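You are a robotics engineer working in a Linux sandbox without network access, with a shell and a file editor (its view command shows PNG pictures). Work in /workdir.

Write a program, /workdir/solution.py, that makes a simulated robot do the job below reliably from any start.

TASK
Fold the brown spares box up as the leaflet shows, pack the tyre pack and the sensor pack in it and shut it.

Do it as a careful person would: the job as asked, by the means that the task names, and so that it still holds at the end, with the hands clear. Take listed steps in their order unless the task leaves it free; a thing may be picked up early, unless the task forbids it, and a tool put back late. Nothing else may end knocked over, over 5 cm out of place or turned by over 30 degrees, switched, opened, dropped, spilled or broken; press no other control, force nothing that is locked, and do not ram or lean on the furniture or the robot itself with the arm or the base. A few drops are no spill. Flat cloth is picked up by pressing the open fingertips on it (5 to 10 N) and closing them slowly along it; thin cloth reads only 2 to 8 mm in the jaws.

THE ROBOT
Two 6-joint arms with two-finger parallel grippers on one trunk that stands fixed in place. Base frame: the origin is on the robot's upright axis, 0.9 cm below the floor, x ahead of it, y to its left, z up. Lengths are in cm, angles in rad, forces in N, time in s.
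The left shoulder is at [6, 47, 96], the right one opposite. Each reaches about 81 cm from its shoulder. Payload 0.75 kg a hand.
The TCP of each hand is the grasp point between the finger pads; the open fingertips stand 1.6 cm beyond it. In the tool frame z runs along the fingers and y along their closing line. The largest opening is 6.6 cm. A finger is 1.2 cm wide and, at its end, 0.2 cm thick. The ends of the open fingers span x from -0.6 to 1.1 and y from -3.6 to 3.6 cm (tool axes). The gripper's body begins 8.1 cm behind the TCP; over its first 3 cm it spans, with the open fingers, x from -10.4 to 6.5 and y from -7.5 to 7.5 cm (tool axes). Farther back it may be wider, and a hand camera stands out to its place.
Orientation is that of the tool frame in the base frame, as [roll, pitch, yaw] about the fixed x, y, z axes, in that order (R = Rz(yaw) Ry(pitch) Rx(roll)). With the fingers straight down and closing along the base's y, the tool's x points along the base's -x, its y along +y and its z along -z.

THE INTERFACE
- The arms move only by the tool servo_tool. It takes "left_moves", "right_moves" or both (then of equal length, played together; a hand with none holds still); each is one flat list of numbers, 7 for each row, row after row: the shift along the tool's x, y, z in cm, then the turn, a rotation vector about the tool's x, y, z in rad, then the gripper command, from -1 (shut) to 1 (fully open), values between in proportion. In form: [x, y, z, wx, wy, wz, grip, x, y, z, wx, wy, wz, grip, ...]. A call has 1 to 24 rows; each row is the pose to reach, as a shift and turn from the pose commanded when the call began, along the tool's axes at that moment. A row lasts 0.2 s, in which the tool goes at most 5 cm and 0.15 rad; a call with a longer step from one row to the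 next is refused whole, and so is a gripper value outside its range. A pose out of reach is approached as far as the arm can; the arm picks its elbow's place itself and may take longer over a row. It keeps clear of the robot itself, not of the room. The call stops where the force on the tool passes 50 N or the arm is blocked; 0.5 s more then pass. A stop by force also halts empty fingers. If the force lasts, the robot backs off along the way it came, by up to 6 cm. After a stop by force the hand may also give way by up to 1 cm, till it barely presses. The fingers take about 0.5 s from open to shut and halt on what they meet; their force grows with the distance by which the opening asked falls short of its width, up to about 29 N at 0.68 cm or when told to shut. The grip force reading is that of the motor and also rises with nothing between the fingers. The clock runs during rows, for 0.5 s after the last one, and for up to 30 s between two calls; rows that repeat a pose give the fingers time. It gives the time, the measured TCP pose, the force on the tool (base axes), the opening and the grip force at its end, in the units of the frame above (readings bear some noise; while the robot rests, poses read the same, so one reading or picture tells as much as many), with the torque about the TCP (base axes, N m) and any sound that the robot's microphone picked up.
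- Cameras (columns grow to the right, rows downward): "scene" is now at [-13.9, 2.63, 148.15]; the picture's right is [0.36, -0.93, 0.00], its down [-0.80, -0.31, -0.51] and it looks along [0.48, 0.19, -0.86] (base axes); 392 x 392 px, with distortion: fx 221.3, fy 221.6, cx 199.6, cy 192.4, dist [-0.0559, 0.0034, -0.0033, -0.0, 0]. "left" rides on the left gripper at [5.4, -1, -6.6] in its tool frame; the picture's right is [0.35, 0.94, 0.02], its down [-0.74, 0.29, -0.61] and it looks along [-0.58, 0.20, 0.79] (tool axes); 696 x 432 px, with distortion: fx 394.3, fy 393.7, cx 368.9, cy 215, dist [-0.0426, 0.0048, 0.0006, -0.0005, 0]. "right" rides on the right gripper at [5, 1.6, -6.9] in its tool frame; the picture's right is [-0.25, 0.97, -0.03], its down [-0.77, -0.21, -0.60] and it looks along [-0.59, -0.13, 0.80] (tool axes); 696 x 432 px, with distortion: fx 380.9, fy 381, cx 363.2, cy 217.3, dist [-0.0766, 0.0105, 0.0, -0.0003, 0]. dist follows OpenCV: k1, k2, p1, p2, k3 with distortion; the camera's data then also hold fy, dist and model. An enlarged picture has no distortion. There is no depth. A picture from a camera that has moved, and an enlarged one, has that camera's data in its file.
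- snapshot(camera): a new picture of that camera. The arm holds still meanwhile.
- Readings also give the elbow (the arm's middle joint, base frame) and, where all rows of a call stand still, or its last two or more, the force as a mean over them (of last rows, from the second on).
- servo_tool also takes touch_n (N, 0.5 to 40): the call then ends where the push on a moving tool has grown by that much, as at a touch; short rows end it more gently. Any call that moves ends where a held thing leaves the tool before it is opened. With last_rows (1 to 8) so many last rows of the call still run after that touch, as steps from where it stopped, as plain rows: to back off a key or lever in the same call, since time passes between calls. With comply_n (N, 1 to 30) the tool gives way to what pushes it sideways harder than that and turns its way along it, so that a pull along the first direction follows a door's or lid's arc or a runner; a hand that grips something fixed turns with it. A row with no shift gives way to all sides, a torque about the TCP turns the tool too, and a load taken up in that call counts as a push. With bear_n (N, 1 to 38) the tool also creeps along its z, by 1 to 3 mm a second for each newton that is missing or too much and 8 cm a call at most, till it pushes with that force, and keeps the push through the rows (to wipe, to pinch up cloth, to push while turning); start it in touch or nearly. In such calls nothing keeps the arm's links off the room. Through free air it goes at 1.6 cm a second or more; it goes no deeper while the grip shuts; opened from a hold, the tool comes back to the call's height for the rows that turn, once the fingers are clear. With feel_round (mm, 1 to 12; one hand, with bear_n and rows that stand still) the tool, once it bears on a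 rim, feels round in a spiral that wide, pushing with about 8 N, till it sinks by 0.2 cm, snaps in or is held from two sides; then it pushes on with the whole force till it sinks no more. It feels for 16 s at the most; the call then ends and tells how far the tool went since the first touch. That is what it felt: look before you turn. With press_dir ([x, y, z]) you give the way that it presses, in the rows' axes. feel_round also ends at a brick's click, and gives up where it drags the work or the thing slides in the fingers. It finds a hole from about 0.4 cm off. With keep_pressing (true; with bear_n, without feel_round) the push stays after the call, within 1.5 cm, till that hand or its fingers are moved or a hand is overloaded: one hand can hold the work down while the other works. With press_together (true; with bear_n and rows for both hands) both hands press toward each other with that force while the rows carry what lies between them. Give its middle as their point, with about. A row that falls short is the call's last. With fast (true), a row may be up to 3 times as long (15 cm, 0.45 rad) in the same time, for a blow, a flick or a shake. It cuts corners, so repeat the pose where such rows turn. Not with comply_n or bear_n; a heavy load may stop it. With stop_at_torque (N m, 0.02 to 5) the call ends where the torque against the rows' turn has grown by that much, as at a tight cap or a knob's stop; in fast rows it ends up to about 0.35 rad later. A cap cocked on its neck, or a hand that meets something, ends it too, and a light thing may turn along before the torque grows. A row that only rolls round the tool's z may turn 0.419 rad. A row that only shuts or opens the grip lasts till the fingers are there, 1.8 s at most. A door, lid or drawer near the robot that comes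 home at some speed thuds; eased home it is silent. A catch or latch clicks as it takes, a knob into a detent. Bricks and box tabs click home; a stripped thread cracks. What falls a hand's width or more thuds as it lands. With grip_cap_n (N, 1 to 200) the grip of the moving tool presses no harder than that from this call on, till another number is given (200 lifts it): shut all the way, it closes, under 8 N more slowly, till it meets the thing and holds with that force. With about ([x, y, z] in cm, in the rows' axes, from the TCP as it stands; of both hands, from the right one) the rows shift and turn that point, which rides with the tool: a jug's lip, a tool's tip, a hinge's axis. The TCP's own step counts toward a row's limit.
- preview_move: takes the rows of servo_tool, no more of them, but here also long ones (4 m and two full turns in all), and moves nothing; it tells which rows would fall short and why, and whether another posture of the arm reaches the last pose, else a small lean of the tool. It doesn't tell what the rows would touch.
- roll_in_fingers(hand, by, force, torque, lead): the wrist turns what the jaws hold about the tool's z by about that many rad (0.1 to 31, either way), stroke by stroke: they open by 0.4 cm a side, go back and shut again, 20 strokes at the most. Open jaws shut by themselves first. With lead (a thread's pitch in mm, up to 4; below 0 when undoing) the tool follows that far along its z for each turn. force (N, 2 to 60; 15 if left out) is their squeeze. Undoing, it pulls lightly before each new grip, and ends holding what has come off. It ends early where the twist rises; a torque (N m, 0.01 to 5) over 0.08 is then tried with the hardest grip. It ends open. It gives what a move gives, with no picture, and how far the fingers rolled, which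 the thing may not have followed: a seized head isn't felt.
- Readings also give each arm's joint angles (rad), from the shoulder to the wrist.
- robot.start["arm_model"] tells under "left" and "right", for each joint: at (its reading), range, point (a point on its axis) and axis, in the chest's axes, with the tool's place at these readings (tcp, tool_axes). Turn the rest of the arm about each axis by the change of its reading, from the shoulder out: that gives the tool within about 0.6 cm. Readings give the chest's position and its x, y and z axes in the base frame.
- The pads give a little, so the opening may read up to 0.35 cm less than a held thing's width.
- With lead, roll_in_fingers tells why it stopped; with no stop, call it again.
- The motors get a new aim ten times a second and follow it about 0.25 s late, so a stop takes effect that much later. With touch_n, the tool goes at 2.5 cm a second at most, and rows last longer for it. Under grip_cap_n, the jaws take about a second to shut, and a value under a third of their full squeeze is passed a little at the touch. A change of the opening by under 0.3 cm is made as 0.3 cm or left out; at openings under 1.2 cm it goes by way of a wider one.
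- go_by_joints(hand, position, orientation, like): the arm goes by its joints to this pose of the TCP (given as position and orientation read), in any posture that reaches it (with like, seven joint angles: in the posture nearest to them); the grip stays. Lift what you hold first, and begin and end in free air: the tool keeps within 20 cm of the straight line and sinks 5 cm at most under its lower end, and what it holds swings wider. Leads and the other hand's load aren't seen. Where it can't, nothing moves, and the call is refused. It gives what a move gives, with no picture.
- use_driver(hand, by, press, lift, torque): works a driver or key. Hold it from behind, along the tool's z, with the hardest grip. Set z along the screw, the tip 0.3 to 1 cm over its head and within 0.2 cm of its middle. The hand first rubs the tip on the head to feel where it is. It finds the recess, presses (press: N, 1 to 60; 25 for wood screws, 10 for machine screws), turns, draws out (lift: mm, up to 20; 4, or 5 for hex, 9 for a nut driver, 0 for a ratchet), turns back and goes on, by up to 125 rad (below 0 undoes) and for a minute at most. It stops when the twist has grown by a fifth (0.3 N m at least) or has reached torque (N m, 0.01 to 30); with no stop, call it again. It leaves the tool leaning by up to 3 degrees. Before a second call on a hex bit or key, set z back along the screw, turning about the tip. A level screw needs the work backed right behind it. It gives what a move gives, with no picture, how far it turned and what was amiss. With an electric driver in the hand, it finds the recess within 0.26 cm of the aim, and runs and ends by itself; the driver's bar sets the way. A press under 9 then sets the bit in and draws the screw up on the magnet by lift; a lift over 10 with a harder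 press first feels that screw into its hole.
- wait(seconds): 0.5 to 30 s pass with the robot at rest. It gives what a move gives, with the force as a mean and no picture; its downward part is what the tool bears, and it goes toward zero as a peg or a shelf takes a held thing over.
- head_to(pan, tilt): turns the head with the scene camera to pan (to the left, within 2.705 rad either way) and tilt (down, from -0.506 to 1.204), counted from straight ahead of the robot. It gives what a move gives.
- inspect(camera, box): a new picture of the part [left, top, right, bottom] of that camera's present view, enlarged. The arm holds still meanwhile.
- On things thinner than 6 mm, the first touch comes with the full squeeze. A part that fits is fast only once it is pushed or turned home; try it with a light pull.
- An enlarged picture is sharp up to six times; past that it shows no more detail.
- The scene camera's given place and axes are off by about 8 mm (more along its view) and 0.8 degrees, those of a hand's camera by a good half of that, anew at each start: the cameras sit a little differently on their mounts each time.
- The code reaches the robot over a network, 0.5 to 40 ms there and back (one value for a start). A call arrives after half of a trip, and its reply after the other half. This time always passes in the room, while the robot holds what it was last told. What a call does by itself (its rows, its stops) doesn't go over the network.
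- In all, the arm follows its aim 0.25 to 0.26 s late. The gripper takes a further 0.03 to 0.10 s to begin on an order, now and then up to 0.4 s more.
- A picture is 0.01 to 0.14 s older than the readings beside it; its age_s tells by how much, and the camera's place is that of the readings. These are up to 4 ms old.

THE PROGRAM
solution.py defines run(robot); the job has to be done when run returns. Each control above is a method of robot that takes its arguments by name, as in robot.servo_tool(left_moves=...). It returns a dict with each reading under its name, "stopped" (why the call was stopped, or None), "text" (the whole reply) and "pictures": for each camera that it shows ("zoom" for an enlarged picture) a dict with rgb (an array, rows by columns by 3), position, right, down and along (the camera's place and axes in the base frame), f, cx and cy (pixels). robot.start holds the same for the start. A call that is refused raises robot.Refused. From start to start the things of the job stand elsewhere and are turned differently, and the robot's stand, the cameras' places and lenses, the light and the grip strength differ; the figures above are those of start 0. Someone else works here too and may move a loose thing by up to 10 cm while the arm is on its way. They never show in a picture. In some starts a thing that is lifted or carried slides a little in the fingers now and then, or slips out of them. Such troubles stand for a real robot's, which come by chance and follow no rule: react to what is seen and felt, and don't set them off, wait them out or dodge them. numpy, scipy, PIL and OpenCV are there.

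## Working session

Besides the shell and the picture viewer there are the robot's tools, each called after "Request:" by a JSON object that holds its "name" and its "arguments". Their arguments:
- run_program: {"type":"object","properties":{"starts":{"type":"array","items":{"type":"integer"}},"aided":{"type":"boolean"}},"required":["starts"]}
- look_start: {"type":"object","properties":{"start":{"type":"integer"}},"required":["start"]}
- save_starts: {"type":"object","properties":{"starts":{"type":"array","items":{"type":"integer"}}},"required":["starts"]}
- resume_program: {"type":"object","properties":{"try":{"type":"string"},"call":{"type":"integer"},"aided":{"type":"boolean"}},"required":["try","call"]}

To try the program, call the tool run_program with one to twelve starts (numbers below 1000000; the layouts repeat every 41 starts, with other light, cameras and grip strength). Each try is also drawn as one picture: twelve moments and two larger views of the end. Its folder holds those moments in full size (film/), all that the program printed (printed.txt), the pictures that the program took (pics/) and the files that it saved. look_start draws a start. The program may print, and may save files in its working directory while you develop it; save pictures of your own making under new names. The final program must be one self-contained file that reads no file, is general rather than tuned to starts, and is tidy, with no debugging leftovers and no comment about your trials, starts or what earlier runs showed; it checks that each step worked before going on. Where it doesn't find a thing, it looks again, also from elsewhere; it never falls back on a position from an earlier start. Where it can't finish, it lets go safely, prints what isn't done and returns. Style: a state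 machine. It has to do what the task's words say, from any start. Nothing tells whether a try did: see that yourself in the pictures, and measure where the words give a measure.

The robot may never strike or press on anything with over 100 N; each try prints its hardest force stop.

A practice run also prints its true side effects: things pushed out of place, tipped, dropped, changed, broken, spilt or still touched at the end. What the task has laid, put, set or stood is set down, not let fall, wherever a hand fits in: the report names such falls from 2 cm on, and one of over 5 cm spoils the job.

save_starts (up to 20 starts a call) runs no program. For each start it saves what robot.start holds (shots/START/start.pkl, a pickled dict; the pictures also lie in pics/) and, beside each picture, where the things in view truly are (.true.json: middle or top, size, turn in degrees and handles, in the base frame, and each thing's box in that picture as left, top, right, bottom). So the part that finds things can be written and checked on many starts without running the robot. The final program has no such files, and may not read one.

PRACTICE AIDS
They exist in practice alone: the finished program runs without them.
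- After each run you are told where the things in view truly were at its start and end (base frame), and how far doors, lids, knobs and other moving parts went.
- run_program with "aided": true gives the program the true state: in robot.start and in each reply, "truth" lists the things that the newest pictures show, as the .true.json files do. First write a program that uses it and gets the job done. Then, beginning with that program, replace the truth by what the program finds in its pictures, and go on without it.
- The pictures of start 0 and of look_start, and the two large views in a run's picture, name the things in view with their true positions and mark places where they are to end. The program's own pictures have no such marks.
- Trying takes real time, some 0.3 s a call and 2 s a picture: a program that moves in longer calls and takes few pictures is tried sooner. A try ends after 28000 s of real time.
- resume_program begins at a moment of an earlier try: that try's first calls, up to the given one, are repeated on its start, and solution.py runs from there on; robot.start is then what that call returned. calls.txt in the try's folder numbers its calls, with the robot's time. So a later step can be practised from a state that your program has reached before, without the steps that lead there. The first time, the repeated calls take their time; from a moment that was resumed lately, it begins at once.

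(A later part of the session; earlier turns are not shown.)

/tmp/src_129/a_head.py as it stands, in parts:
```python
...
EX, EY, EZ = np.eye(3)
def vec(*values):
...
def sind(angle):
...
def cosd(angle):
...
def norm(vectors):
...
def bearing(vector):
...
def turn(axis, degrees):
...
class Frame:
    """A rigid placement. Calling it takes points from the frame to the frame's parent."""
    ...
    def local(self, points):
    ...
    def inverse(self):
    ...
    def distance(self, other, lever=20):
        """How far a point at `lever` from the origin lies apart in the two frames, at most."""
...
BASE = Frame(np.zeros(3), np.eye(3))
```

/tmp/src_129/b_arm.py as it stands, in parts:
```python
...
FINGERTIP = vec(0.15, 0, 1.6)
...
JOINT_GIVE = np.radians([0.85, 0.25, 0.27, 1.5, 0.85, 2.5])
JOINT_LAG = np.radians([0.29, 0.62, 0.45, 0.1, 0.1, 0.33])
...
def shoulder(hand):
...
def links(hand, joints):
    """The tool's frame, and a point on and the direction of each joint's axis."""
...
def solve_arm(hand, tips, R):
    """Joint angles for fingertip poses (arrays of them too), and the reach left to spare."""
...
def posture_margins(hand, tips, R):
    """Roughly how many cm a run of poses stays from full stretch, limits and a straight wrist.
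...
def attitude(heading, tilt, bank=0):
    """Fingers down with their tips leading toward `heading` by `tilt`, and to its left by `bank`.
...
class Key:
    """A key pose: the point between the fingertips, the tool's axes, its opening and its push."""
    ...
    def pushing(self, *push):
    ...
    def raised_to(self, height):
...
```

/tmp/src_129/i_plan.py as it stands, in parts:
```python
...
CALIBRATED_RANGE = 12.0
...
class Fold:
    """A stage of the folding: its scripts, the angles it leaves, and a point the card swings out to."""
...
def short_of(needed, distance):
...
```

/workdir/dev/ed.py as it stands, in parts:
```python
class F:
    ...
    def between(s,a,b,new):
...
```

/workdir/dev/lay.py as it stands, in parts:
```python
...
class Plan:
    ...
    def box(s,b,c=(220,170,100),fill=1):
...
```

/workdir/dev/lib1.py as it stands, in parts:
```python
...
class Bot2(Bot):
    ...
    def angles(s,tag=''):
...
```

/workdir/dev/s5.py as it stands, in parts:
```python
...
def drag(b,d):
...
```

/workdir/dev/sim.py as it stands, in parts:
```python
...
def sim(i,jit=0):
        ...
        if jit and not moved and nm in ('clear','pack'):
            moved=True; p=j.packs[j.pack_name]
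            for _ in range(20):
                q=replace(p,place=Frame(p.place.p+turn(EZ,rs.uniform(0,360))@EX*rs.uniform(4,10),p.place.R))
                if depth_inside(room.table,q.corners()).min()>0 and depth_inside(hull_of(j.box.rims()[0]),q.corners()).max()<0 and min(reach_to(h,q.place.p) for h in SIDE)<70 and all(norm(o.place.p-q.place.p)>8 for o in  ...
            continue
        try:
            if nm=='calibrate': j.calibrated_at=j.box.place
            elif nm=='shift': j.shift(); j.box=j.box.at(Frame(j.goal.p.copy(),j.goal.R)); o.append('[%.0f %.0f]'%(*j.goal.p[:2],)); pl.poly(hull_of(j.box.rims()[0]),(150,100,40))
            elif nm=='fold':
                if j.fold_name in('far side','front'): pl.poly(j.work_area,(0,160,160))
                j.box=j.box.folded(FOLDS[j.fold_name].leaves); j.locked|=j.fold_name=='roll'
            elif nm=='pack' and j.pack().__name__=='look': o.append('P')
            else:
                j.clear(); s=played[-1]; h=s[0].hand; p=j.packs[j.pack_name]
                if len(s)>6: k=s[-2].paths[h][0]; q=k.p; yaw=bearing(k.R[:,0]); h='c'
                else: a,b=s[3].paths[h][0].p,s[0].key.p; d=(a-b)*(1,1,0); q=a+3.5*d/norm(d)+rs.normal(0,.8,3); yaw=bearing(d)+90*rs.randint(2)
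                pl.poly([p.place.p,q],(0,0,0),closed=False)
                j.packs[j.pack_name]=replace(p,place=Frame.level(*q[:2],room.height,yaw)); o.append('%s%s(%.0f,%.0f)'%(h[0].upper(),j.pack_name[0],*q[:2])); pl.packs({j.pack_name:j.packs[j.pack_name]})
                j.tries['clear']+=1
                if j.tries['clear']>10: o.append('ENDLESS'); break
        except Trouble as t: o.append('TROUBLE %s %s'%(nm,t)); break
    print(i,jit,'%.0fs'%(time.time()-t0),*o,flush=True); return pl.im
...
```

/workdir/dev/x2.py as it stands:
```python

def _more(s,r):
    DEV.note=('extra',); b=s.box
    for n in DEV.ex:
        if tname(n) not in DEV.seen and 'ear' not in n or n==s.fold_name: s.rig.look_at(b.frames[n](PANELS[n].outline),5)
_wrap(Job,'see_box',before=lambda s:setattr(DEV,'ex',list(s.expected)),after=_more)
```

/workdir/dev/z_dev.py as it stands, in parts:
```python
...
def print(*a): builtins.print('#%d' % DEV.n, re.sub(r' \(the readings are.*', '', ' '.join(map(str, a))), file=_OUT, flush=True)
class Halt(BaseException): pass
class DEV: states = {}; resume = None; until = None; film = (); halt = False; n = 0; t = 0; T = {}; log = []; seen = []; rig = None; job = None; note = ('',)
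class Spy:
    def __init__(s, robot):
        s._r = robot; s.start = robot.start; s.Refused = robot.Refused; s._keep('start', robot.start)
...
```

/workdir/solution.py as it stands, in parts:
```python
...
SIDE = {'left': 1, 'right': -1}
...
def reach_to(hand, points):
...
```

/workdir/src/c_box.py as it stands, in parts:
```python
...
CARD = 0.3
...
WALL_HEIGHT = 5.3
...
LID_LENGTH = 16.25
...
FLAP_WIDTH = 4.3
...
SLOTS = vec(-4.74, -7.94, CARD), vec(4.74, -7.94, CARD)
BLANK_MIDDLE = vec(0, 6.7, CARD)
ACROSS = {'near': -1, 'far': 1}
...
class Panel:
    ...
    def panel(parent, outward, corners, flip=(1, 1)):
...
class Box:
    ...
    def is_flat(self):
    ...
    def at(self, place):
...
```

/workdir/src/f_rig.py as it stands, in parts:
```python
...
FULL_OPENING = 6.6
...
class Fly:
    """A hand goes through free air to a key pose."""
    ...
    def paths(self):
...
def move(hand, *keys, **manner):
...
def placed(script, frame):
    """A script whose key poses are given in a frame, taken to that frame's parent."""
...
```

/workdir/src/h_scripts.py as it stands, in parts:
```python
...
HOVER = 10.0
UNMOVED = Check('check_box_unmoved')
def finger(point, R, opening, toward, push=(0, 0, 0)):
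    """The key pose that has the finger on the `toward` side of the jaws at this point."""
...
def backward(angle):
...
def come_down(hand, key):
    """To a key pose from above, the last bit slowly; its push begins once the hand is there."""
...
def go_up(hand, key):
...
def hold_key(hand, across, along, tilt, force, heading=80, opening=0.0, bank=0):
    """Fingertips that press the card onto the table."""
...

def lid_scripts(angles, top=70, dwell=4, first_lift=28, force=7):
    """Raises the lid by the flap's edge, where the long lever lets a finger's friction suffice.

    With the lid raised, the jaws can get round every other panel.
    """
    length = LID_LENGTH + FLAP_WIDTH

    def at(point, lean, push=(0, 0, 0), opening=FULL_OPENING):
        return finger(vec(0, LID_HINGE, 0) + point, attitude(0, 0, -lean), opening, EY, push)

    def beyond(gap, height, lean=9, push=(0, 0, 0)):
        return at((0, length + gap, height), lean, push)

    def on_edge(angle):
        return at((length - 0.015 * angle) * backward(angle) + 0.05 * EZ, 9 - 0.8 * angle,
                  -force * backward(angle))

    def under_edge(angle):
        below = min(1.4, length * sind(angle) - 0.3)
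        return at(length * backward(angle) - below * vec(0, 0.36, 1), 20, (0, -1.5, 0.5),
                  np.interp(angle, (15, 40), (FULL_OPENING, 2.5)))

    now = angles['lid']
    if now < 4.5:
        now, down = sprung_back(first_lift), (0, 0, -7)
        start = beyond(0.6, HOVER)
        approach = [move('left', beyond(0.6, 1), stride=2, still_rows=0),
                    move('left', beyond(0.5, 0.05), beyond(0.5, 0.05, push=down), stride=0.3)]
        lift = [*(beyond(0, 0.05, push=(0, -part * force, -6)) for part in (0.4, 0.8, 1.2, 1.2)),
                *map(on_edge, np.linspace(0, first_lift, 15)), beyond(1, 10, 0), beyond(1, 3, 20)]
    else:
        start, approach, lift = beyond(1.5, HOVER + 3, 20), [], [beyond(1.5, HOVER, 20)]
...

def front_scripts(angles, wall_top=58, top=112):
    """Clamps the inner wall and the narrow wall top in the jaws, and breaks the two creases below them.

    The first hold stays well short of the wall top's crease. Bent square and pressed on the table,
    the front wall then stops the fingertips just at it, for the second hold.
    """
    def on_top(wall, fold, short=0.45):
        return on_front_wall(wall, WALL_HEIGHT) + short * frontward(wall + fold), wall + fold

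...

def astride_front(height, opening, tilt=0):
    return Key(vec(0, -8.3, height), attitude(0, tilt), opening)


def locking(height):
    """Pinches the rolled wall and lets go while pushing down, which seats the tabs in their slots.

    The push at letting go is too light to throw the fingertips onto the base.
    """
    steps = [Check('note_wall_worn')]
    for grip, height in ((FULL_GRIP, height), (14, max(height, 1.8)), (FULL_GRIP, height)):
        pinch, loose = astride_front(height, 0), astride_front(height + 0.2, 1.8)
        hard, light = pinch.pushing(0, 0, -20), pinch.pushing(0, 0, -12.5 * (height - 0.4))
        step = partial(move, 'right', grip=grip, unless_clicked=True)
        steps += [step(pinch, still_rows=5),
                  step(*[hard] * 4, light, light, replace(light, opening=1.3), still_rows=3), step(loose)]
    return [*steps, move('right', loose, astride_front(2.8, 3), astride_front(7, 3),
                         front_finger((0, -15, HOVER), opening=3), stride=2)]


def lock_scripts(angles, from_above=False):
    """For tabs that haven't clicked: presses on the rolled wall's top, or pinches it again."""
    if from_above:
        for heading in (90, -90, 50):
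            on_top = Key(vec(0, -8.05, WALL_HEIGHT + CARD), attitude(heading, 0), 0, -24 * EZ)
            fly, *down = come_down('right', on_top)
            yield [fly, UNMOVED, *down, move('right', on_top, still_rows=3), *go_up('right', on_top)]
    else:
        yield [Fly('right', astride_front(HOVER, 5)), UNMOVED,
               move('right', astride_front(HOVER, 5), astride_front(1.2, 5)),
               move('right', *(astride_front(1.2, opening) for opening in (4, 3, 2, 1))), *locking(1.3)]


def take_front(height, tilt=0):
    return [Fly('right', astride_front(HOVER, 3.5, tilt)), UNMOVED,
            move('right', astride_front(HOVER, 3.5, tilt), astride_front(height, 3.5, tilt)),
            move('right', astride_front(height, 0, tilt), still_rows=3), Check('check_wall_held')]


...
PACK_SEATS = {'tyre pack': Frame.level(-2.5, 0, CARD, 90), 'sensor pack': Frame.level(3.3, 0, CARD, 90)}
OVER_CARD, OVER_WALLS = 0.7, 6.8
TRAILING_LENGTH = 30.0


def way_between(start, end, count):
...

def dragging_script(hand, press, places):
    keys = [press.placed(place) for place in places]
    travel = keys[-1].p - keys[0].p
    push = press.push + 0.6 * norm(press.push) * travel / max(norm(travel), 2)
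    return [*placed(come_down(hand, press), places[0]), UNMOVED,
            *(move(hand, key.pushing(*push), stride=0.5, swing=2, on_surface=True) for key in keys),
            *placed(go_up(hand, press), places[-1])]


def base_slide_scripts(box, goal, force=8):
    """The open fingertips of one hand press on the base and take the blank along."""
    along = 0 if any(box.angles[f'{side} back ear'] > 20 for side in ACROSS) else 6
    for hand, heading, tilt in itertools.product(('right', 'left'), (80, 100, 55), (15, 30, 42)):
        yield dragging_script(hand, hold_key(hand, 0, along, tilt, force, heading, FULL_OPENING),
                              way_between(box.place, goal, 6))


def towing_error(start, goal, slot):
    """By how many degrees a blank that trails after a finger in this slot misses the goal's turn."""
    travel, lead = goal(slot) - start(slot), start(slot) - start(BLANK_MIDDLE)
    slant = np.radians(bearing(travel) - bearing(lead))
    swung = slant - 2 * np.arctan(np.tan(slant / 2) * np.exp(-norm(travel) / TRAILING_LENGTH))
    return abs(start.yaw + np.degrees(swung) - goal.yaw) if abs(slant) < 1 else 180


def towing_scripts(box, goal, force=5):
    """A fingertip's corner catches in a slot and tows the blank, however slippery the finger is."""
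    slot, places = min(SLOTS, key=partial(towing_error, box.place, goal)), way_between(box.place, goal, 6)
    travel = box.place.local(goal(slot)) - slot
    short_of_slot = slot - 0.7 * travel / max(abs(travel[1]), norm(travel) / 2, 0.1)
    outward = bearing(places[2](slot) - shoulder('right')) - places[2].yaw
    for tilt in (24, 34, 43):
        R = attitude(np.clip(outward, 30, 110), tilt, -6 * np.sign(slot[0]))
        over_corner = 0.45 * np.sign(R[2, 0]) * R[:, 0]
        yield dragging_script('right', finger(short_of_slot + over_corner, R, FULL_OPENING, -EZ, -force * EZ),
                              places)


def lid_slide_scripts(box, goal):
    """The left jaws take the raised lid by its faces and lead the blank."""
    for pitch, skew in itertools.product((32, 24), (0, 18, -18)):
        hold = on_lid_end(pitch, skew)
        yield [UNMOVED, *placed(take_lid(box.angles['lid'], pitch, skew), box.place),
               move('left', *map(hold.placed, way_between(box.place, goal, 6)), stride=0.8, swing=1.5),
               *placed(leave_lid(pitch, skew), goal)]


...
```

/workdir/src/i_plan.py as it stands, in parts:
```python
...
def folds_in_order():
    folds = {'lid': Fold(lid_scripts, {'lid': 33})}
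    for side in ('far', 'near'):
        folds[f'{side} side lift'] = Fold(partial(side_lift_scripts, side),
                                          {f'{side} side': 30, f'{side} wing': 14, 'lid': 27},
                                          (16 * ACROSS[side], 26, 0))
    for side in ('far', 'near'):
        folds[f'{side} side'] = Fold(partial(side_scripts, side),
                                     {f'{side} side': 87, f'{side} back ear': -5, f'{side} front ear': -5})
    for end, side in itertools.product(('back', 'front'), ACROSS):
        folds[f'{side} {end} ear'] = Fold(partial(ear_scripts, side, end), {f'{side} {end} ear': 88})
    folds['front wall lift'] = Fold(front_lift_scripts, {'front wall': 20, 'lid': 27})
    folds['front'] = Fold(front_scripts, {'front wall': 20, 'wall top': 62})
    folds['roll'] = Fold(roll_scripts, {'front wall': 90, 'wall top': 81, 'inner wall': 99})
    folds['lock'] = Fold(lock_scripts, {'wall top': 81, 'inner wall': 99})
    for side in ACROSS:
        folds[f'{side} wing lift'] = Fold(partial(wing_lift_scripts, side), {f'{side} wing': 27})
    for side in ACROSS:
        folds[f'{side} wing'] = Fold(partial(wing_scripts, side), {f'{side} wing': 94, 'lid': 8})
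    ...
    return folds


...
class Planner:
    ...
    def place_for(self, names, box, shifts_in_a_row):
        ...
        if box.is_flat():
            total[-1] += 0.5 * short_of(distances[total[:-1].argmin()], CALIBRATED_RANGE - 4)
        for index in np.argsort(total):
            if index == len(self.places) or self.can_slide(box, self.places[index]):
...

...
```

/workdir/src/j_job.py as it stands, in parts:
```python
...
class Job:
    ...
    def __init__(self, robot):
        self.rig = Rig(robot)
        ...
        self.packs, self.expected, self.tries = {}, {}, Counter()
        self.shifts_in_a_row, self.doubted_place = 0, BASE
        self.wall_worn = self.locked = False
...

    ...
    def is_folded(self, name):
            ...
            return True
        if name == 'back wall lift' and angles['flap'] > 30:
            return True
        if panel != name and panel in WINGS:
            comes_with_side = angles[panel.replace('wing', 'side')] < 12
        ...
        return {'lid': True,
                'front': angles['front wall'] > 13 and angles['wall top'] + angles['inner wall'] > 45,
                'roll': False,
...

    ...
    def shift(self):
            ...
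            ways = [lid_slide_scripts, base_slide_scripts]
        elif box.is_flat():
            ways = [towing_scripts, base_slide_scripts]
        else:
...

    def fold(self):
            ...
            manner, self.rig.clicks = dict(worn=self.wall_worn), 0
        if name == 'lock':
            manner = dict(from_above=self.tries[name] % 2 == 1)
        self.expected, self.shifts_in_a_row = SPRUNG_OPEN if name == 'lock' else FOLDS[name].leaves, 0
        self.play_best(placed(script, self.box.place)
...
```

```bash
cd /workdir; cat > /tmp/e.py <<'EOF'
import sys; sys.path.insert(0,'dev'); from ed import F
with F('h') as f:
    f.between('def dragging_script','def lid_slide_scripts','''def drag(hand, press, start, end):
    key, travel = press.placed(end), end(press.p) - start(press.p)
    return move(hand, key.pushing(*key.push + 0.6 * norm(key.push) * travel / max(norm(travel), 1)),
                stride=0.5, swing=2, on_surface=True)


def base_slide_scripts(box, goal, force=8):
    """The open fingertips of one hand press on the base and take the blank along."""
    along = 0 if any(box.angles[f'{side} back ear'] > 20 for side in ACROSS) else 6
    places = way_between(box.place, goal, 6)
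    for hand, heading, tilt in itertools.product(('right', 'left'), (80, 100, 55), (15, 30, 42)):
        press = hold_key(hand, 0, along, tilt, force, heading, FULL_OPENING)
        yield [*placed(come_down(hand, press), box.place), UNMOVED,
               *(drag(hand, press, *leg) for leg in zip([box.place, *places], places)),
               *placed(go_up(hand, press), goal)]


def towing_scripts(box, goal, force=4.5):
    """A right fingertip's corner catches in a slot and tows the blank, however slippery the finger is.

    Between the legs of the way the left hand pins the lid down, and the blank is swung round that point.
    """
    places = way_between(box.place, goal, 2 + int(box.place.distance(goal) / 10))
    slot = max(SLOTS, key=lambda slot: (box.place.local(goal(slot)) - slot) @ (slot - BLANK_MIDDLE))
    ahead = np.sign(box.place.local(goal(slot)) - slot)
    outward = bearing(places[1](slot) - shoulder('right')) - places[1].yaw
    for tilt, pin_along, pin_heading in itertools.product((24, 34, 43), (26, 18), (80, 40)):
        R = attitude(np.clip(outward, 30, 110), tilt, -6 * np.sign(slot[0]))
        hook = finger(slot - ahead * (0.3, 0.7, 0) + 0.45 * np.sign(R[2, 0]) * R[:, 0], R, FULL_OPENING,
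                      -EZ, -force * EZ)
        pin = hold_key('left', 3, pin_along, 15, 6, pin_heading)
        free = pin.raised_to(1.5)
        script = [*placed([*come_down('left', pin), *come_down('right', hook), UNMOVED], box.place),
                  drag('right', hook, box.place, box.place @ Frame(ahead * (0.6, 1.2, 0), BASE.R))]
        for start, end in zip(places, places[1:]):
            towed = Frame(start.p + end(pin.p) - start(pin.p), start.R)
            script += [move('left', free.placed(start)), drag('right', hook, start, towed),
                       move('left', free.placed(end), stride=2.5), move('left', pin.placed(end), stride=0.5),
                       drag('right', hook, towed, end)]
        yield script + placed(go_up('right', hook) + go_up('left', pin), goal)


''')
    f.sub("TRAILING_LENGTH = 30.0\n","")
    f.sub('''        hook = finger(slot - ahead * (0.3, 0.7, 0) + 0.45 * np.sign(R[2, 0]) * R[:, 0], R, FULL_OPENING,
                      -EZ, -force * EZ)
        pin = hold_key('left', 3, pin_along, 15, 6, pin_heading)
        free = pin.raised_to(1.5)
        script = [*placed([*come_down('left', pin), *come_down('right', hook), UNMOVED], box.place),
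                  drag('right', hook, box.place, box.place @ Frame(ahead * (0.6, 1.2, 0), BASE.R))]
''','''        hook = finger(slot + lead + 0.45 * np.sign(R[2, 0]) * R[:, 0], R, FULL_OPENING, -EZ, -force * EZ)
        pin = hold_key('left', 3, pin_along, 15, 6, pin_heading)
        free, short = pin.raised_to(1.5), box.place @ Frame(-2 * lead, BASE.R)
        script = [*placed(come_down('left', pin), box.place), *placed(come_down('right', hook), short),
                  UNMOVED, drag('right', hook, short, box.place)]
''')
    f.sub("    ahead = np.sign(box.place.local(goal(slot)) - slot)\n","    lead = np.sign(box.place.local(goal(slot)) - slot) * (0.6, 0.7, 0)\n")
with F('j') as f:
    f.sub('''        elif box.is_flat():
''','''        elif box.angles['front wall'] < 5 and self.shifts_in_a_row % 3:
''')
EOF
python3 /tmp/e.py; echo "DEV.film=('shift',); DEV.only='right'; DEV.below=1.3; DEV.halt=True; DEV.view=[[-12,-37,0],[24,27,5]]; DEV.until=lambda s: s.tries['shift']>0" > /tmp/S; grep -n "> shift" runs/129_start90/out.txt | head -4;  dev/rs 129_start89 115 "$(cat /tmp/S)" x2.py
```

```text
7:#124 > shift 34 0 -6
8:#136 at 32.1 3.6 -29 > shift 34 0 -6
12:#228 > shift 34 0 -6
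15:#282 fS=31 fW=23 LID=28 at 34.7 0.5 -13 > shift 41 12 -6
/workdir/runs/129_start89
```

Request:
{"name": "resume_program", "arguments": {"try": "129_start89", "call": 115, "aided": true}}

```text
start 89: the program ran to its end; ended at 210 s after 51 calls; force stops 0; side effects: none; picture: runs/133_start89/film.png
truly, at the start (base frame, cm): brown spares box middle [35.3, 15.5, 74.2], turned 11.0 degrees; tyre pack middle [34.1, -19.6, 74.9], turned 132.0 degrees; brown spares box inside top [35.2, 15.7, 74.4], turned 11.0 degrees; sensor pack middle [41.0, -7.2, 75.0], turned -6.0 degrees; brown spares box right side middle [46.4, 17.6, 74.2], turned to -0.0 degrees (shut 90.0, open 0.0); brown spares box back wall middle [33.1, 26.6, 74.2], turned to -0.0 degrees (shut 90.0, open 0.0); brown spares box right back ear middle [44.3, 28.6, 74.2], turned to 0.0 degrees (shut 90.0, open 0.0); spares box leaflet middle [61.4, 24.3, 87.4], turned -74.0 degrees; brown spares box front wall middle [37.4, 4.4, 74.2], turned to -0.0 degrees (shut 90.0, open 0.0); brown spares box left side middle [24.1, 13.4, 74.2], turned to -0.0 degrees (shut 90.0, open 0.0); brown spares box right front ear middle [48.5, 6.5, 74.2], turned to -0.0 degrees (shut 90.0, open 0.0); brown spares box left back ear middle [22.1, 24.4, 74.2], turned to 0.0 degrees (shut 90.0, open 0.0); brown spares box lid middle [31.1, 37.2, 74.2], turned to 0.0 degrees (shut 90.0, open 0.0); brown spares box right lid wing middle [41.2, 39.5, 74.2], turned to 0.0 degrees (shut 90.0, open 0.0); brown spares box wall top middle [37.9, 1.4, 74.2], turned to -0.0 degrees (shut 90.0, open 0.0); brown spares box left front ear middle [26.2, 2.3, 74.2], turned to -0.0 degrees (shut 90.0,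 open 0.0)
truly, at the end (base frame, cm): brown spares box middle [39.8, -16.1, 74.2], turned 30.0 degrees; tyre pack middle [60.6, -36.2, 74.9], turned 11.0 degrees; brown spares box inside top [39.8, -15.9, 74.4], turned 30.0 degrees; sensor pack middle [29.5, -38.6, 75.0], turned 20.0 degrees; brown spares box left front ear middle [35.6, -31.5, 74.2], turned to 0.0 degrees (shut 90.0, open 0.0); brown spares box inner wall middle [48.4, -31.0, 74.2], turned to -0.0 degrees (shut 90.0, open 0.0); brown spares box wall top middle [47.0, -28.5, 74.2], turned to -0.0 degrees (shut 90.0, open 0.0); brown spares box left side middle [30.0, -21.7, 74.2], turned to 0.0 degrees (shut 90.0, open 0.0); brown spares box front wall middle [45.5, -25.9, 74.2], turned to 0.0 degrees (shut 90.0, open 0.0); spares box leaflet middle [61.4, 24.3, 87.4], turned -74.0 degrees
truly, parts that move: brown spares box right side turns from 90 (shut) to 0 (open) degrees: -0 at the start, -0 to -0 on the way, 0 at the end; brown spares box back wall turns from 90 (shut) to 0 (open) degrees: -0 at the start, -0 to -0 on the way, -0 at the end; brown spares box right back ear turns from 90 (shut) to 0 (open) degrees: 0 at the start, 0 to 0 on the way, 0 at the end; brown spares box front wall turns from 90 (shut) to 0 (open) degrees: -0 at the start, -0 to -0 on the way, 0 at the end; brown spares box left side turns from 90 (shut) to 0 (open) degrees: -0 at the start, -0 to -0 on the way, 0 at the end; brown spares box right front ear turns from 90 (shut) to 0 (open) degrees: -0 at the start, -0 to -0 on the way, 0 at the end; brown spares box left back ear turns from 90 (shut) to 0 (open) degrees: 0 at the start, 0 to 0 on the way, 0 at the end; brown spares box lid turns from 90 (shut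) to 0 (open) degrees: 0 at the start, 0 to 0 on the way, 0 at the end
```

```bash
cd /workdir; dev/o 1 40 | sed 's/  */ /g'
```

```text
== 133_start89
#119 at 35.5 15.9 11 > shift 41 -16 18
#126 r d[-0.3 -0. -0.2] F[3 4 8] w6.5
#129 r d[-1. 0.9 -0. ] F[ 5 19 -2] w6.5
#132 moved[-0.8 -8.1 6.3] r d[-0.2 0.2 0. ] F[ 5 10 0] w6.5
#136 r d[-1.1 0.4 0.1] F[-20 -12 16] w6.5
#139 moved[ -0.8 -15.9 12.1] r d[-0.2 0.2 0.2] F[ 3 7 -1] w6.5
#143 r d[-1.1 0.3 0. ] F[-23 -10 21] w6.4
#146 moved[ -1.2 -24. 16.2] r d[-0.1 0. 0.1] F[ 3 6 -2] w6.5
#150 r d[-1. 0.2 -0. ] F[-22 -7 18] w6.4
#153 moved[ -1.5 -31.7 19.2] r d[0. 0.2 0.1] F[ 6 7 -3] w6.5
#157 r d[-0.9 0.3 -0. ] F[-26 -5 23] w6.3
#166 at 40.4 -15.6 30 > shift 41 -16 18
#166 sim 209 real 94 cpu 9
```

```bash
cd /workdir; cat > /tmp/t.py <<'EOF'
import sys; sys.path.insert(0,'/workdir/dev')
from lay import *
def stiff(hand,p,R):
    j,sp=solve_arm(hand,p,R)
    tool,points,axes=links(hand,j); J=np.cross(axes,tool(FINGERTIP)-points)
    return np.linalg.inv(J.T@np.diag(JOINT_GIVE)@J/100),sp,posture_margins(hand,p[None],R[None]).max()
print(JOINT_GIVE,JOINT_LAG)
for p in ((40,-22),(30,-5),(42,5),(40,18)):
  print(p)
  for h,t,b in ((60,24,0),(90,24,0),(90,24,12),(120,24,0),(90,35,12),(0,0,0),(0,-10,15),(0,0,20)):
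    K,sp,m=stiff('right',vec(*p,74),attitude(h,t,b))
    o=[]
    for a in (0,-45,-70,-90,-135,180):
        d=turn(EZ,a)@EX; F=K@d; o.append('%5.2f'%(-F[2]/norm(F[:2])))
    print('  ',(h,t,b),'m%.1f'%m,'Kzz %.0f'%(1/np.linalg.inv(K)[2,2]),*o)
EOF
python3 /tmp/t.py
```

```text
[0.01 0.   0.   0.03 0.01 0.04] [0.01 0.01 0.01 0.   0.   0.01]
(40, -22)
   (60, 24, 0) m2.3 Kzz 10  0.92  0.40 -0.75 -0.84 -0.89 -0.92
   (90, 24, 0) m6.8 Kzz 10  0.86  0.14 -0.68 -0.79 -0.85 -0.86
   (90, 24, 12) m10.7 Kzz 10  0.74  0.03 -0.62 -0.72 -0.77 -0.74
   (120, 24, 0) m11.1 Kzz 10  0.74  0.05 -0.62 -0.72 -0.77 -0.74
   (90, 35, 12) m10.9 Kzz 9  0.72 -0.05 -0.62 -0.70 -0.73 -0.72
   (0, 0, 0) m9.8 Kzz 10  0.82  0.34 -0.55 -0.76 -0.84 -0.82
   (0, -10, 15) m10.9 Kzz 10  0.75  0.11 -0.60 -0.73 -0.78 -0.75
   (0, 0, 20) m6.8 Kzz 10  0.88  0.19 -0.67 -0.80 -0.87 -0.88
(30, -5)
   (60, 24, 0) m2.0 Kzz 7  0.83 -0.74 -0.85 -0.86 -0.86 -0.83
   (90, 24, 0) m4.6 Kzz 7  0.80 -0.67 -0.76 -0.78 -0.80 -0.80
   (90, 24, 12) m8.4 Kzz 7  0.71 -0.63 -0.71 -0.73 -0.74 -0.71
   (120, 24, 0) m9.2 Kzz 7  0.70 -0.62 -0.72 -0.73 -0.74 -0.70
   (90, 35, 12) m7.4 Kzz 7  0.70 -0.64 -0.69 -0.70 -0.71 -0.70
   (0, 0, 0) m9.9 Kzz 8  0.65 -0.53 -0.68 -0.70 -0.70 -0.65
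   (0, -10, 15) m10.0 Kzz 8  0.69 -0.61 -0.72 -0.74 -0.74 -0.69
   (0, 0, 20) m5.6 Kzz 7  0.80 -0.66 -0.78 -0.80 -0.82 -0.80
(42, 5)
   (60, 24, 0) m4.2 Kzz 4  0.58 -0.53 -0.58 -0.58 -0.58 -0.58
   (90, 24, 0) m2.5 Kzz 4  0.55 -0.51 -0.55 -0.55 -0.55 -0.55
   (90, 24, 12) m-1.5 Kzz 4  0.48 -0.48 -0.50 -0.50 -0.49 -0.48
   (120, 24, 0) m-3.6 Kzz 4  0.45 -0.47 -0.48 -0.47 -0.47 -0.45
   (90, 35, 12) m1.5 Kzz 4  0.51 -0.49 -0.52 -0.52 -0.52 -0.51
   (0, 0, 0) m-6.0 Kzz 5  0.43 -0.38 -0.43 -0.44 -0.44 -0.43
   (0, -10, 15) m-6.4 Kzz 4  0.42 -0.44 -0.45 -0.45 -0.44 -0.42
   (0, 0, 20) m1.5 Kzz 4  0.53 -0.50 -0.54 -0.54 -0.54 -0.53
(40, 18)
   (60, 24, 0) m-6.7 Kzz 3  0.44 -0.44 -0.44 -0.44 -0.45 -0.44
   (90, 24, 0) m-6.6 Kzz 4  0.44 -0.44 -0.45 -0.44 -0.44 -0.44
   (90, 24, 12) m-8.1 Kzz 4  0.41 -0.44 -0.44 -0.44 -0.43 -0.41
   (120, 24, 0) m-9.2 Kzz 4  0.41 -0.45 -0.44 -0.44 -0.43 -0.41
   (90, 35, 12) m-7.6 Kzz 3  0.40 -0.42 -0.42 -0.41 -0.41 -0.40
   (0, 0, 0) m-13.4 Kzz 5  0.43 -0.41 -0.43 -0.44 -0.44 -0.43
   (0, -10, 15) m-10.6 Kzz 4  0.42 -0.45 -0.45 -0.44 -0.44 -0.42
   (0, 0, 20) m-7.0 Kzz 4  0.44 -0.45 -0.45 -0.45 -0.45 -0.44
```

```bash
cd /workdir; cat > /tmp/e.py <<'EOF'
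import sys; sys.path.insert(0,'dev'); from ed import F
with F('h') as f:
    f.between('def drag(','def lid_slide_scripts','''def dragging_script(hand, press, places):
    keys = [press.placed(place) for place in places]
    travel = keys[-1].p - keys[0].p
    push = press.push + 0.6 * norm(press.push) * travel / max(norm(travel), 2)
    return [*placed(come_down(hand, press), places[0]), UNMOVED,
            *(move(hand, key.pushing(*push), stride=0.5, swing=2, on_surface=True) for key in keys),
            *placed(go_up(hand, press), places[-1])]


def base_slide_scripts(box, goal, force=10):
    """The open fingertips of one hand press on the base and take the blank along."""
    along = 0 if any(box.angles[f'{side} back ear'] > 20 for side in ACROSS) else 6
    for hand, heading, tilt in itertools.product(('right', 'left'), (80, 100, 55), (15, 30, 42)):
        yield dragging_script(hand, hold_key(hand, 0, along, tilt, force, heading, FULL_OPENING),
                              way_between(box.place, goal, 6))


def best_tow(start, goal):
    """The slot to tow by, and by how many degrees the trailing blank would miss the goal's turn.

    The way must not lead away from the shoulder: there the arm acts as a strut and jams on the table.
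    """
    def miss(slot):
        travel = goal(slot) - start(slot)
        slant = np.radians(bearing(travel) - bearing(start(slot) - start(BLANK_MIDDLE)))
        swing = slant - 2 * np.arctan(np.tan(slant / 2) * np.exp(-norm(travel) / TRAILING_LENGTH))
        outward = cosd(bearing(travel) - bearing(goal(slot) - shoulder('right')))
        return abs(start.yaw + np.degrees(swing) - goal.yaw) if abs(slant) < 1.2 and outward < 0.1 else 180

    return min(((slot, miss(slot)) for slot in SLOTS), key=lambda tow: tow[1])


def towing_scripts(box, goal, force=4.5):
    """A right fingertip's corner catches in a slot and tows the blank, however slippery the finger is."""
    slot = best_tow(box.place, goal)[0]
    travel = box.place.local(goal(slot)) - slot
    run_up = Frame(-0.7 * travel / max(abs(travel[1]), norm(travel) / 2, 0.1), BASE.R)
    places = way_between(box.place @ run_up, goal @ run_up.inverse(), 6)
    outward = bearing(places[2](slot) - shoulder('right')) - places[2].yaw
    for tilt in (24, 34, 43):
        R = attitude(np.clip(outward, 30, 110), tilt, -6 * np.sign(slot[0]))
        over_corner = 0.45 * np.sign(R[2, 0]) * R[:, 0]
        yield dragging_script('right', finger(slot + over_corner, R, FULL_OPENING, -EZ, -force * EZ), places)


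''')
    f.sub("OVER_CARD, OVER_WALLS = 0.7, 6.8\n","OVER_CARD, OVER_WALLS = 0.7, 6.8\nTRAILING_LENGTH = 40.0\nTOWING_MISS = 15.0\n")
with F('i') as f:
    f.sub('''            total[-1] += 0.5 * short_of(distances[total[:-1].argmin()], CALIBRATED_RANGE - 4)
''','''            off_best = vec(*map(self.places[total[:-1].argmin()].distance, self.places + [box.place]))
            total += 0.5 * short_of(off_best, CALIBRATED_RANGE - 4)
            total[:-1] += [0.1 * min(best_tow(box.place, place)[1], TOWING_MISS) ** 2 for place in self.places]
''')
with F('j') as f:
    f.sub('''        elif box.angles['front wall'] < 5 and self.shifts_in_a_row % 3:
''','''        elif box.is_flat() and self.shifts_in_a_row % 3 and best_tow(box.place, self.goal)[1] < TOWING_MISS:
''')
with F('sim.py') as f:
    f.sub("o.append('[%.0f %.0f]'%(*j.goal.p[:2],))","o.append('[%.0f %.0f %.0f]'%(*j.goal.p[:2],j.goal.yaw)+('' if not j.box.is_flat() else played[-1][0].hand[0]+'%.0f'%-played[-1][-2].paths[played[-1][0].hand][0].push[2]+'/%.0f'%norm(j.goal.local(played[-1][-2].paths[played[-1][0].hand][0].p))))")
    f.sub("o.append('%s%s(%.0f,%.0f)'%(h[0].upper(),j.pack_name[0],*q[:2]))","o.append(h[0].upper()+j.pack_name[0])")
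EOF
python3 /tmp/e.py; dev/mk; time python3 dev/sim.py "range(20)" | grep -v "^The box"
```

```text
1 0 5s Cs Ct [42 -10 0]r4/10 [40 -2 6] P P
0 0 6s Ct Ls Cs [40 -8 0]l10/6 P P
3 0 4s Ct [44 -8 0]r4/10 [39 -6 -6] P P
2 0 6s Ct Cs [40 -16 18]l10/6 [40 -14 6] Cs [39 -8 12] P P
4 0 5s Cs Ct [40 -8 0]r4/13 P P
5 0 9s Cs Rt Ct [42 -10 0]l10/6 Ct [42 -4 0] Rt Rt P P
6 0 5s Ct Cs [40 -16 18]l10/6 [40 -14 6] [40 -8 6] [36 -8 6] P P
7 0 5s Ct Cs [40 -16 18]r4/9 [42 -12 6] [40 -8 12] P P
8 0 5s Ct Cs [35 -8 -6]r10/6 [41 12 -6] [39 -6 -6] [38 0 -12] P P
9 0 5s Ct [39 -2 12]r4/13 Cs [42 -10 0] [39 -2 12] P P
10 0 6s Ct [31 -16 0]r4/13 Ct Cs [40 -14 6] [39 -10 12] P P
11 0 5s Ct Cs [42 -12 6]r4/13 [40 -2 6] P P
12 0 5s Ct Cs [40 -8 -6]l10/6 P P
13 0 6s Ct Cs [38 -2 0]r10/6 Cs [40 -8 0] P P
14 0 6s Cs Rt [32 -10 0]l10/6 [39 -14 6] Rt [40 -10 12] [38 -8 0] [35 -12 6] P P
15 0 5s Ct [40 -8 0]r4/13 Rs P P
16 0 6s Ct Cs [38 -8 6]r4/13 Cs [42 -12 6] [40 -8 12] P P
17 0 5s Ct Cs [40 -8 0]r4/13 P P
18 0 4s Cs [40 -8 0]r4/13 P P
19 0 5s Cs Ct [40 -16 18]r10/6 [42 -12 6] [40 -8 12] P P
real	2m1.333s
user	3m36.188s
sys	0m20.860s
```

```bash
cd /workdir; cat > /tmp/e.py <<'EOF'
import sys; sys.path.insert(0,'dev'); from ed import F
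with F('h') as f:
    f.between('def best_tow(','def lid_slide_scripts','''def towing_miss(start, goal, tow):
    """By how many degrees a blank that trails after a hand in a slot would miss the goal's turn.

    The way must not lead steeply away from the shoulder: the arm would act as a strut and jam on the table.
    """
    hand, slot = tow
    ends, travel = np.array([start(slot), goal(slot)]), goal(slot) - start(slot)
    reaches = reach_to(hand, ends)
    strutting = (ends - shoulder(hand)) @ travel > STRUT_LIMIT * norm(travel) * reaches ** 2
    slant = np.radians(bearing(travel) - bearing(start(slot) - start(BLANK_MIDDLE)))
    if strutting.any() or reaches.max() > 69 or ends[:, 0].min() < 25 or abs(slant) > 1.2:
        return 180
    swing = slant - 2 * np.arctan(np.tan(slant / 2) * np.exp(-norm(travel) / TRAILING_LENGTH))
    return abs(start.yaw + np.degrees(swing) - goal.yaw)


def towing_scripts(box, goal, force=4.5):
    """A fingertip's corner catches in a slot and tows the blank, however slippery the finger is."""
    miss = partial(towing_miss, box.place, goal)
    for hand, slot in sorted((tow for tow in TOWS if miss(tow) < TOWING_MISS), key=miss)[:1]:
        travel = box.place.local(goal(slot)) - slot
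        run_up = Frame(-0.7 * travel / max(abs(travel[1]), norm(travel) / 2, 0.1), BASE.R)
        places = way_between(box.place @ run_up, goal @ run_up.inverse(), 6)
        for heading, tilt in ((25, 24), (50, 24), (50, 34), (75, 24), (75, 34), (60, 43)):
            R = attitude(-SIDE[hand] * heading, tilt, -6)
            hook = finger(slot - 0.45 * R[:, 0], R, FULL_OPENING, -EZ, -force * EZ)
            yield dragging_script(hand, hook, places)


''')
    f.sub("TRAILING_LENGTH = 40.0\nTOWING_MISS = 15.0\n","TOWS = list(itertools.product(('right', 'left'), SLOTS))\nTRAILING_LENGTH = 40.0\nTOWING_MISS = 15.0\nSTRUT_LIMIT = 0.014\n")
    f.sub('''def way_between(''','''def reach_to(hand, points):
    return norm((points - shoulder(hand))[..., :2])


def way_between(''')
with F('i') as f:
    f.sub('''def reach_to(hand, points):
    return norm((points - shoulder(hand))[..., :2])


''','')
    f.sub('''            total[:-1] += [0.1 * min(best_tow(box.place, place)[1], TOWING_MISS) ** 2 for place in self.places]
''','''            total[:-1] += [0.1 * min(TOWING_MISS, *(towing_miss(box.place, place, tow) for tow in TOWS)) ** 2
                           for place in self.places]
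''')
with F('j') as f:
    f.sub(" and best_tow(box.place, self.goal)[1] < TOWING_MISS:",":")
EOF
python3 /tmp/e.py; dev/mk; python3 -c "
from solution import *
R=attitude(50,24,-6); print(R[2,0])"; time python3 dev/sim.py "range(20)" | grep -v "^The box"; sed -n 1,40p dev/lay.py | grep -n "def layout" -A14
```

```text
-0.4045084971874739
1 0 6s Cs Ct [42 -10 0]r4/12 [40 -2 6] P P
0 0 8s Ct Ls Cs [39 -2 0]l4/10 [44 10 0] [39 -6 -6] Cs Cs P P
2 0 6s Ct Cs [40 -16 18]r4/9 [40 -14 6] Cs [39 -8 12] P P
3 0 4s Ct [44 -8 0]r4/12 [39 -6 -6] P P
4 0 5s Cs Ct [40 -8 0]r4/13 P P
5 0 7s Cs Rt Ct [39 -2 0]l4/10 [42 12 -6] [40 -8 0] Cs P P
6 0 6s Ct Cs [40 -16 18]r4/9 [40 -14 6] [40 -8 6] [36 -8 6] P P
7 0 6s Ct Cs [40 -16 18]r4/9 [42 -12 6] [40 -8 12] P P
8 0 6s Ct Cs [35 -8 -6]r4/11 [41 12 -6] [39 -6 -6] [38 0 -12] P P
9 0 5s Ct [39 -2 12]r4/13 Cs [42 -10 0] [39 -2 12] P P
10 0 6s Ct [31 -16 0]r4/12 Ct Cs [40 -14 6] [39 -10 12] P P
11 0 6s Ct Cs [42 -12 6]r4/13 [40 -2 6] P P
12 0 6s Ct Cs [40 -8 -6]l4/13 P P
13 0 6s Ct Cs [38 -2 0]r4/9 Cs [40 -8 0] P P
14 0 7s Cs Rt [32 -10 0]r4/12 [39 -14 6] Rt [40 -10 12] [38 -8 0] [35 -12 6] P P
15 0 5s Ct [40 -8 0]r4/13 Rs P P
16 0 6s Ct Cs [38 -8 6]r4/13 Cs [42 -12 6] [40 -8 12] P P
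17 0 5s Ct Cs [40 -8 0]r4/13 P P
18 0 4s Cs [40 -8 0]r4/13 P P
19 0 6s Cs Ct [40 -16 18]r4/9 [42 -12 6] [40 -8 12] P P
4:def layout(i):
5-    bp,by,table,lp,ly,pk=RM[i]
6-    if i==18: lp,ly=(72.2,-.4,74),-6
7-    room=Room(bp[2],table,Frame.level(*lp,ly)); box=Box(Frame.level(*bp,by))
8-    return room,box,{n:Pack(Frame.level(*t['centre'][:2],bp[2],t['yaw']),vec(*t['size'][:2])) for n,t in pk.items()}
9-class Plan:
10-    S=2.6
11-    def __init__(s,room,title):
12-        s.im=np.full((int(80*s.S),int(125*s.S),3),255,np.uint8); s.poly(room.table,(200,230,200),1)
13-        s.poly(room.leaflet([[0,-21,0],[0,21,0],[19,21,0],[19,-21,0]]),(170,170,170),1); s.poly([[17.7,-70],[17.7,70],[0,70],[0,-70]],(90,90,90),1)
14-        for h in SIDE: cv2.circle(s.im,tuple(s.px([shoulder(h)])[0].tolist()),int(58*s.S),(0,0,255),1,cv2.LINE_AA)
15-        cv2.putText(s.im,str(title),(3,14),0,.5,(0,0,0))
16-    def px(s,P): P=np.array(P,float); return (np.c_[55-P[:,1],90-P[:,0]]*s.S).round().astype(np.int32)
17-    def poly(s,P,c,fill=0,closed=True): cv2.fillPoly(s.im,[s.px(P)],c,cv2.LINE_AA) if fill else cv2.polylines(s.im,[s.px(P)],closed,c,1,cv2.LINE_AA)
18-    def box(s,b,c=(220,170,100),fill=1):
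real	2m4.838s
user	3m44.250s
sys	0m20.355s
```

```bash
cd /workdir; cat > /tmp/e.py <<'EOF'
import sys; sys.path.insert(0,'dev'); from ed import F
with F('h') as f:
    f.sub('''def lid_scripts(angles, top=70, dwell=4, first_lift=28, force=7):
    """Raises the lid by the flap's edge, where the long lever lets a finger's friction suffice.

    With the lid raised, the jaws can get round every other panel.
    """
    length = LID_LENGTH + FLAP_WIDTH
''','''def lid_scripts(angles, repeats=0, top=70, dwell=4, first_lift=28):
    """Raises the lid by the flap's edge, where the long lever lets a finger's friction suffice.

    With the lid raised, the jaws can get round every other panel. A slip tends to leave the flap
    a little raised, so a repeat leans the finger under it.
    """
    edge = LID_LENGTH * backward(angles['lid']) + FLAP_WIDTH * backward(angles['lid'] + angles['flap'])
    length, now, force = norm(edge), bearing(edge[1:]), (7, 4)[repeats % 2]
''')
    f.sub('''        return at((length - 0.015 * angle) * backward(angle) + 0.05 * EZ, 9 - 0.8 * angle,
                  -force * backward(angle))
''','''        lean = min(9 + 3 * angle, 20) if repeats else 9 - 0.8 * angle
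        return at((length - 0.015 * angle - edge[2] * sind(max(lean, 0))) * backward(angle) + 0.05 * EZ,
                  lean, -force * backward(angle))
''')
    f.sub("    now = angles['lid']\n","")
    f.sub("wall_top=58, top=112","wall_top=68, top=106")
    f.between("def astride_front","def locking",'''def astride_front(height, opening, tilt=0):
    return Key(vec(0, -8.3, height), attitude(0, tilt), opening)


''')
    f.between("def lock_scripts","def take_front",'''def lock_scripts(angles, repeats=1):
    """For tabs that haven't clicked: presses on the rolled wall's top, and by turns pinches it at a tab."""
    if repeats % 2 == 0:
        for heading in (90, -90, 50):
            on_top = Key(vec(0, -8.05, WALL_HEIGHT + CARD), attitude(heading, 0), 0, -24 * EZ)
            fly, *down = come_down('right', on_top)
            yield [fly, UNMOVED, *down, move('right', on_top, still_rows=3), *go_up('right', on_top)]
    else:
        for slot in SLOTS:
            yield placed([Fly('right', astride_front(HOVER, 5)), UNMOVED,
                          move('right', astride_front(HOVER, 5), astride_front(1.5, 5)),
                          move('right', *(astride_front(0.6, opening) for opening in range(5, -1, -1)),
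                               stride=0.4, still_rows=3, dwell=5),
                          move('right', *[astride_front(0.6, 2.2)] * 2, astride_front(1.3, 2.2)),
                          *locking(1.3)], Frame(slot[0] * EX, BASE.R))


''')
with F('i') as f:
    f.sub("Fold(lid_scripts, {'lid': 33})","Fold(lid_scripts, {'lid': 33, 'flap': 0})")
    f.sub("'front wall': 20, 'wall top': 62}","'front wall': 22, 'wall top': 54}")
with F('j') as f:
    f.sub("self.shifts_in_a_row, self.doubted_place = 0, BASE","self.shifts_in_a_row, self.folds_tried, self.doubted_place = 0, [], BASE")
    f.sub('''        if name == 'lock':
            manner = dict(from_above=self.tries[name] % 2 == 1)
''','''        if name in ('lid', 'lock'):
            manner = dict(repeats=len(list(itertools.takewhile(name.__eq__, reversed(self.folds_tried)))))
        self.folds_tried.append(name)
''')
    f.sub('''        if name == 'back wall lift' and angles['flap'] > 30:
            return True
''','''        if name == 'back wall lift' and self.tries['flap'] and angles['flap'] > 30:
            return True
        if name == 'front wall lift' and angles['wall top'] + angles['inner wall'] > 38:
            return True
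''')
    f.sub("angles['front wall'] > 13 and angles['wall top'] + angles['inner wall'] > 45","angles['front wall'] > 9 and angles['wall top'] + angles['inner wall'] > 38")
EOF
python3 /tmp/e.py; grep -A8 "> roll" runs/129_start94/out.txt;  grep -A6 "> roll" runs/129_start90/out.txt; grep -B3 -A3 "50 N" runs/129_start96/out.txt | cut -c1-150
```

```text
#429 FW=14(19) WT=66(60) > roll
#467 nS=87 fS=90 fF=82(90) FW=87 WT=70(76) IW=99(94) > lock
#477 > lock
#495 IW=98 > lock
#505 > lock
#523 WT=80 LID=28 > lock
#527   MSG ['heard: click, click']
#533 WT=80(90) IW=98(89) > near wing
#548 nW=93 LID=8 > far wing
#486 WT=61(56) > roll
#525 nS=86 fS=88 fF=83(90) FW=89 WT=79(70) IW=99(108) > lock
#535 > lock
#553 WT=79 IW=100 > lock
#557   MSG ['heard: click, click']
#563 WT=79(90) IW=100(89) > near wing
#578 nW=96 LID=9(12) at 40.4 -7.2 1 > far wing
#532   MSG ['heard: click, click']
#538 WT=79(90) IW=98(89) > shift 38 -8 0
#548 at 37.7 -8.1 -0 > near wing
#554 fold: stopped in row 17 (left hand): the force on the tool passed its limit at 50 N
#562 nW=31(37) LID=11 > near wing
#577 nW=97 LID=4 > far wing
#592 fW=99 > shift 35 -12 6
```

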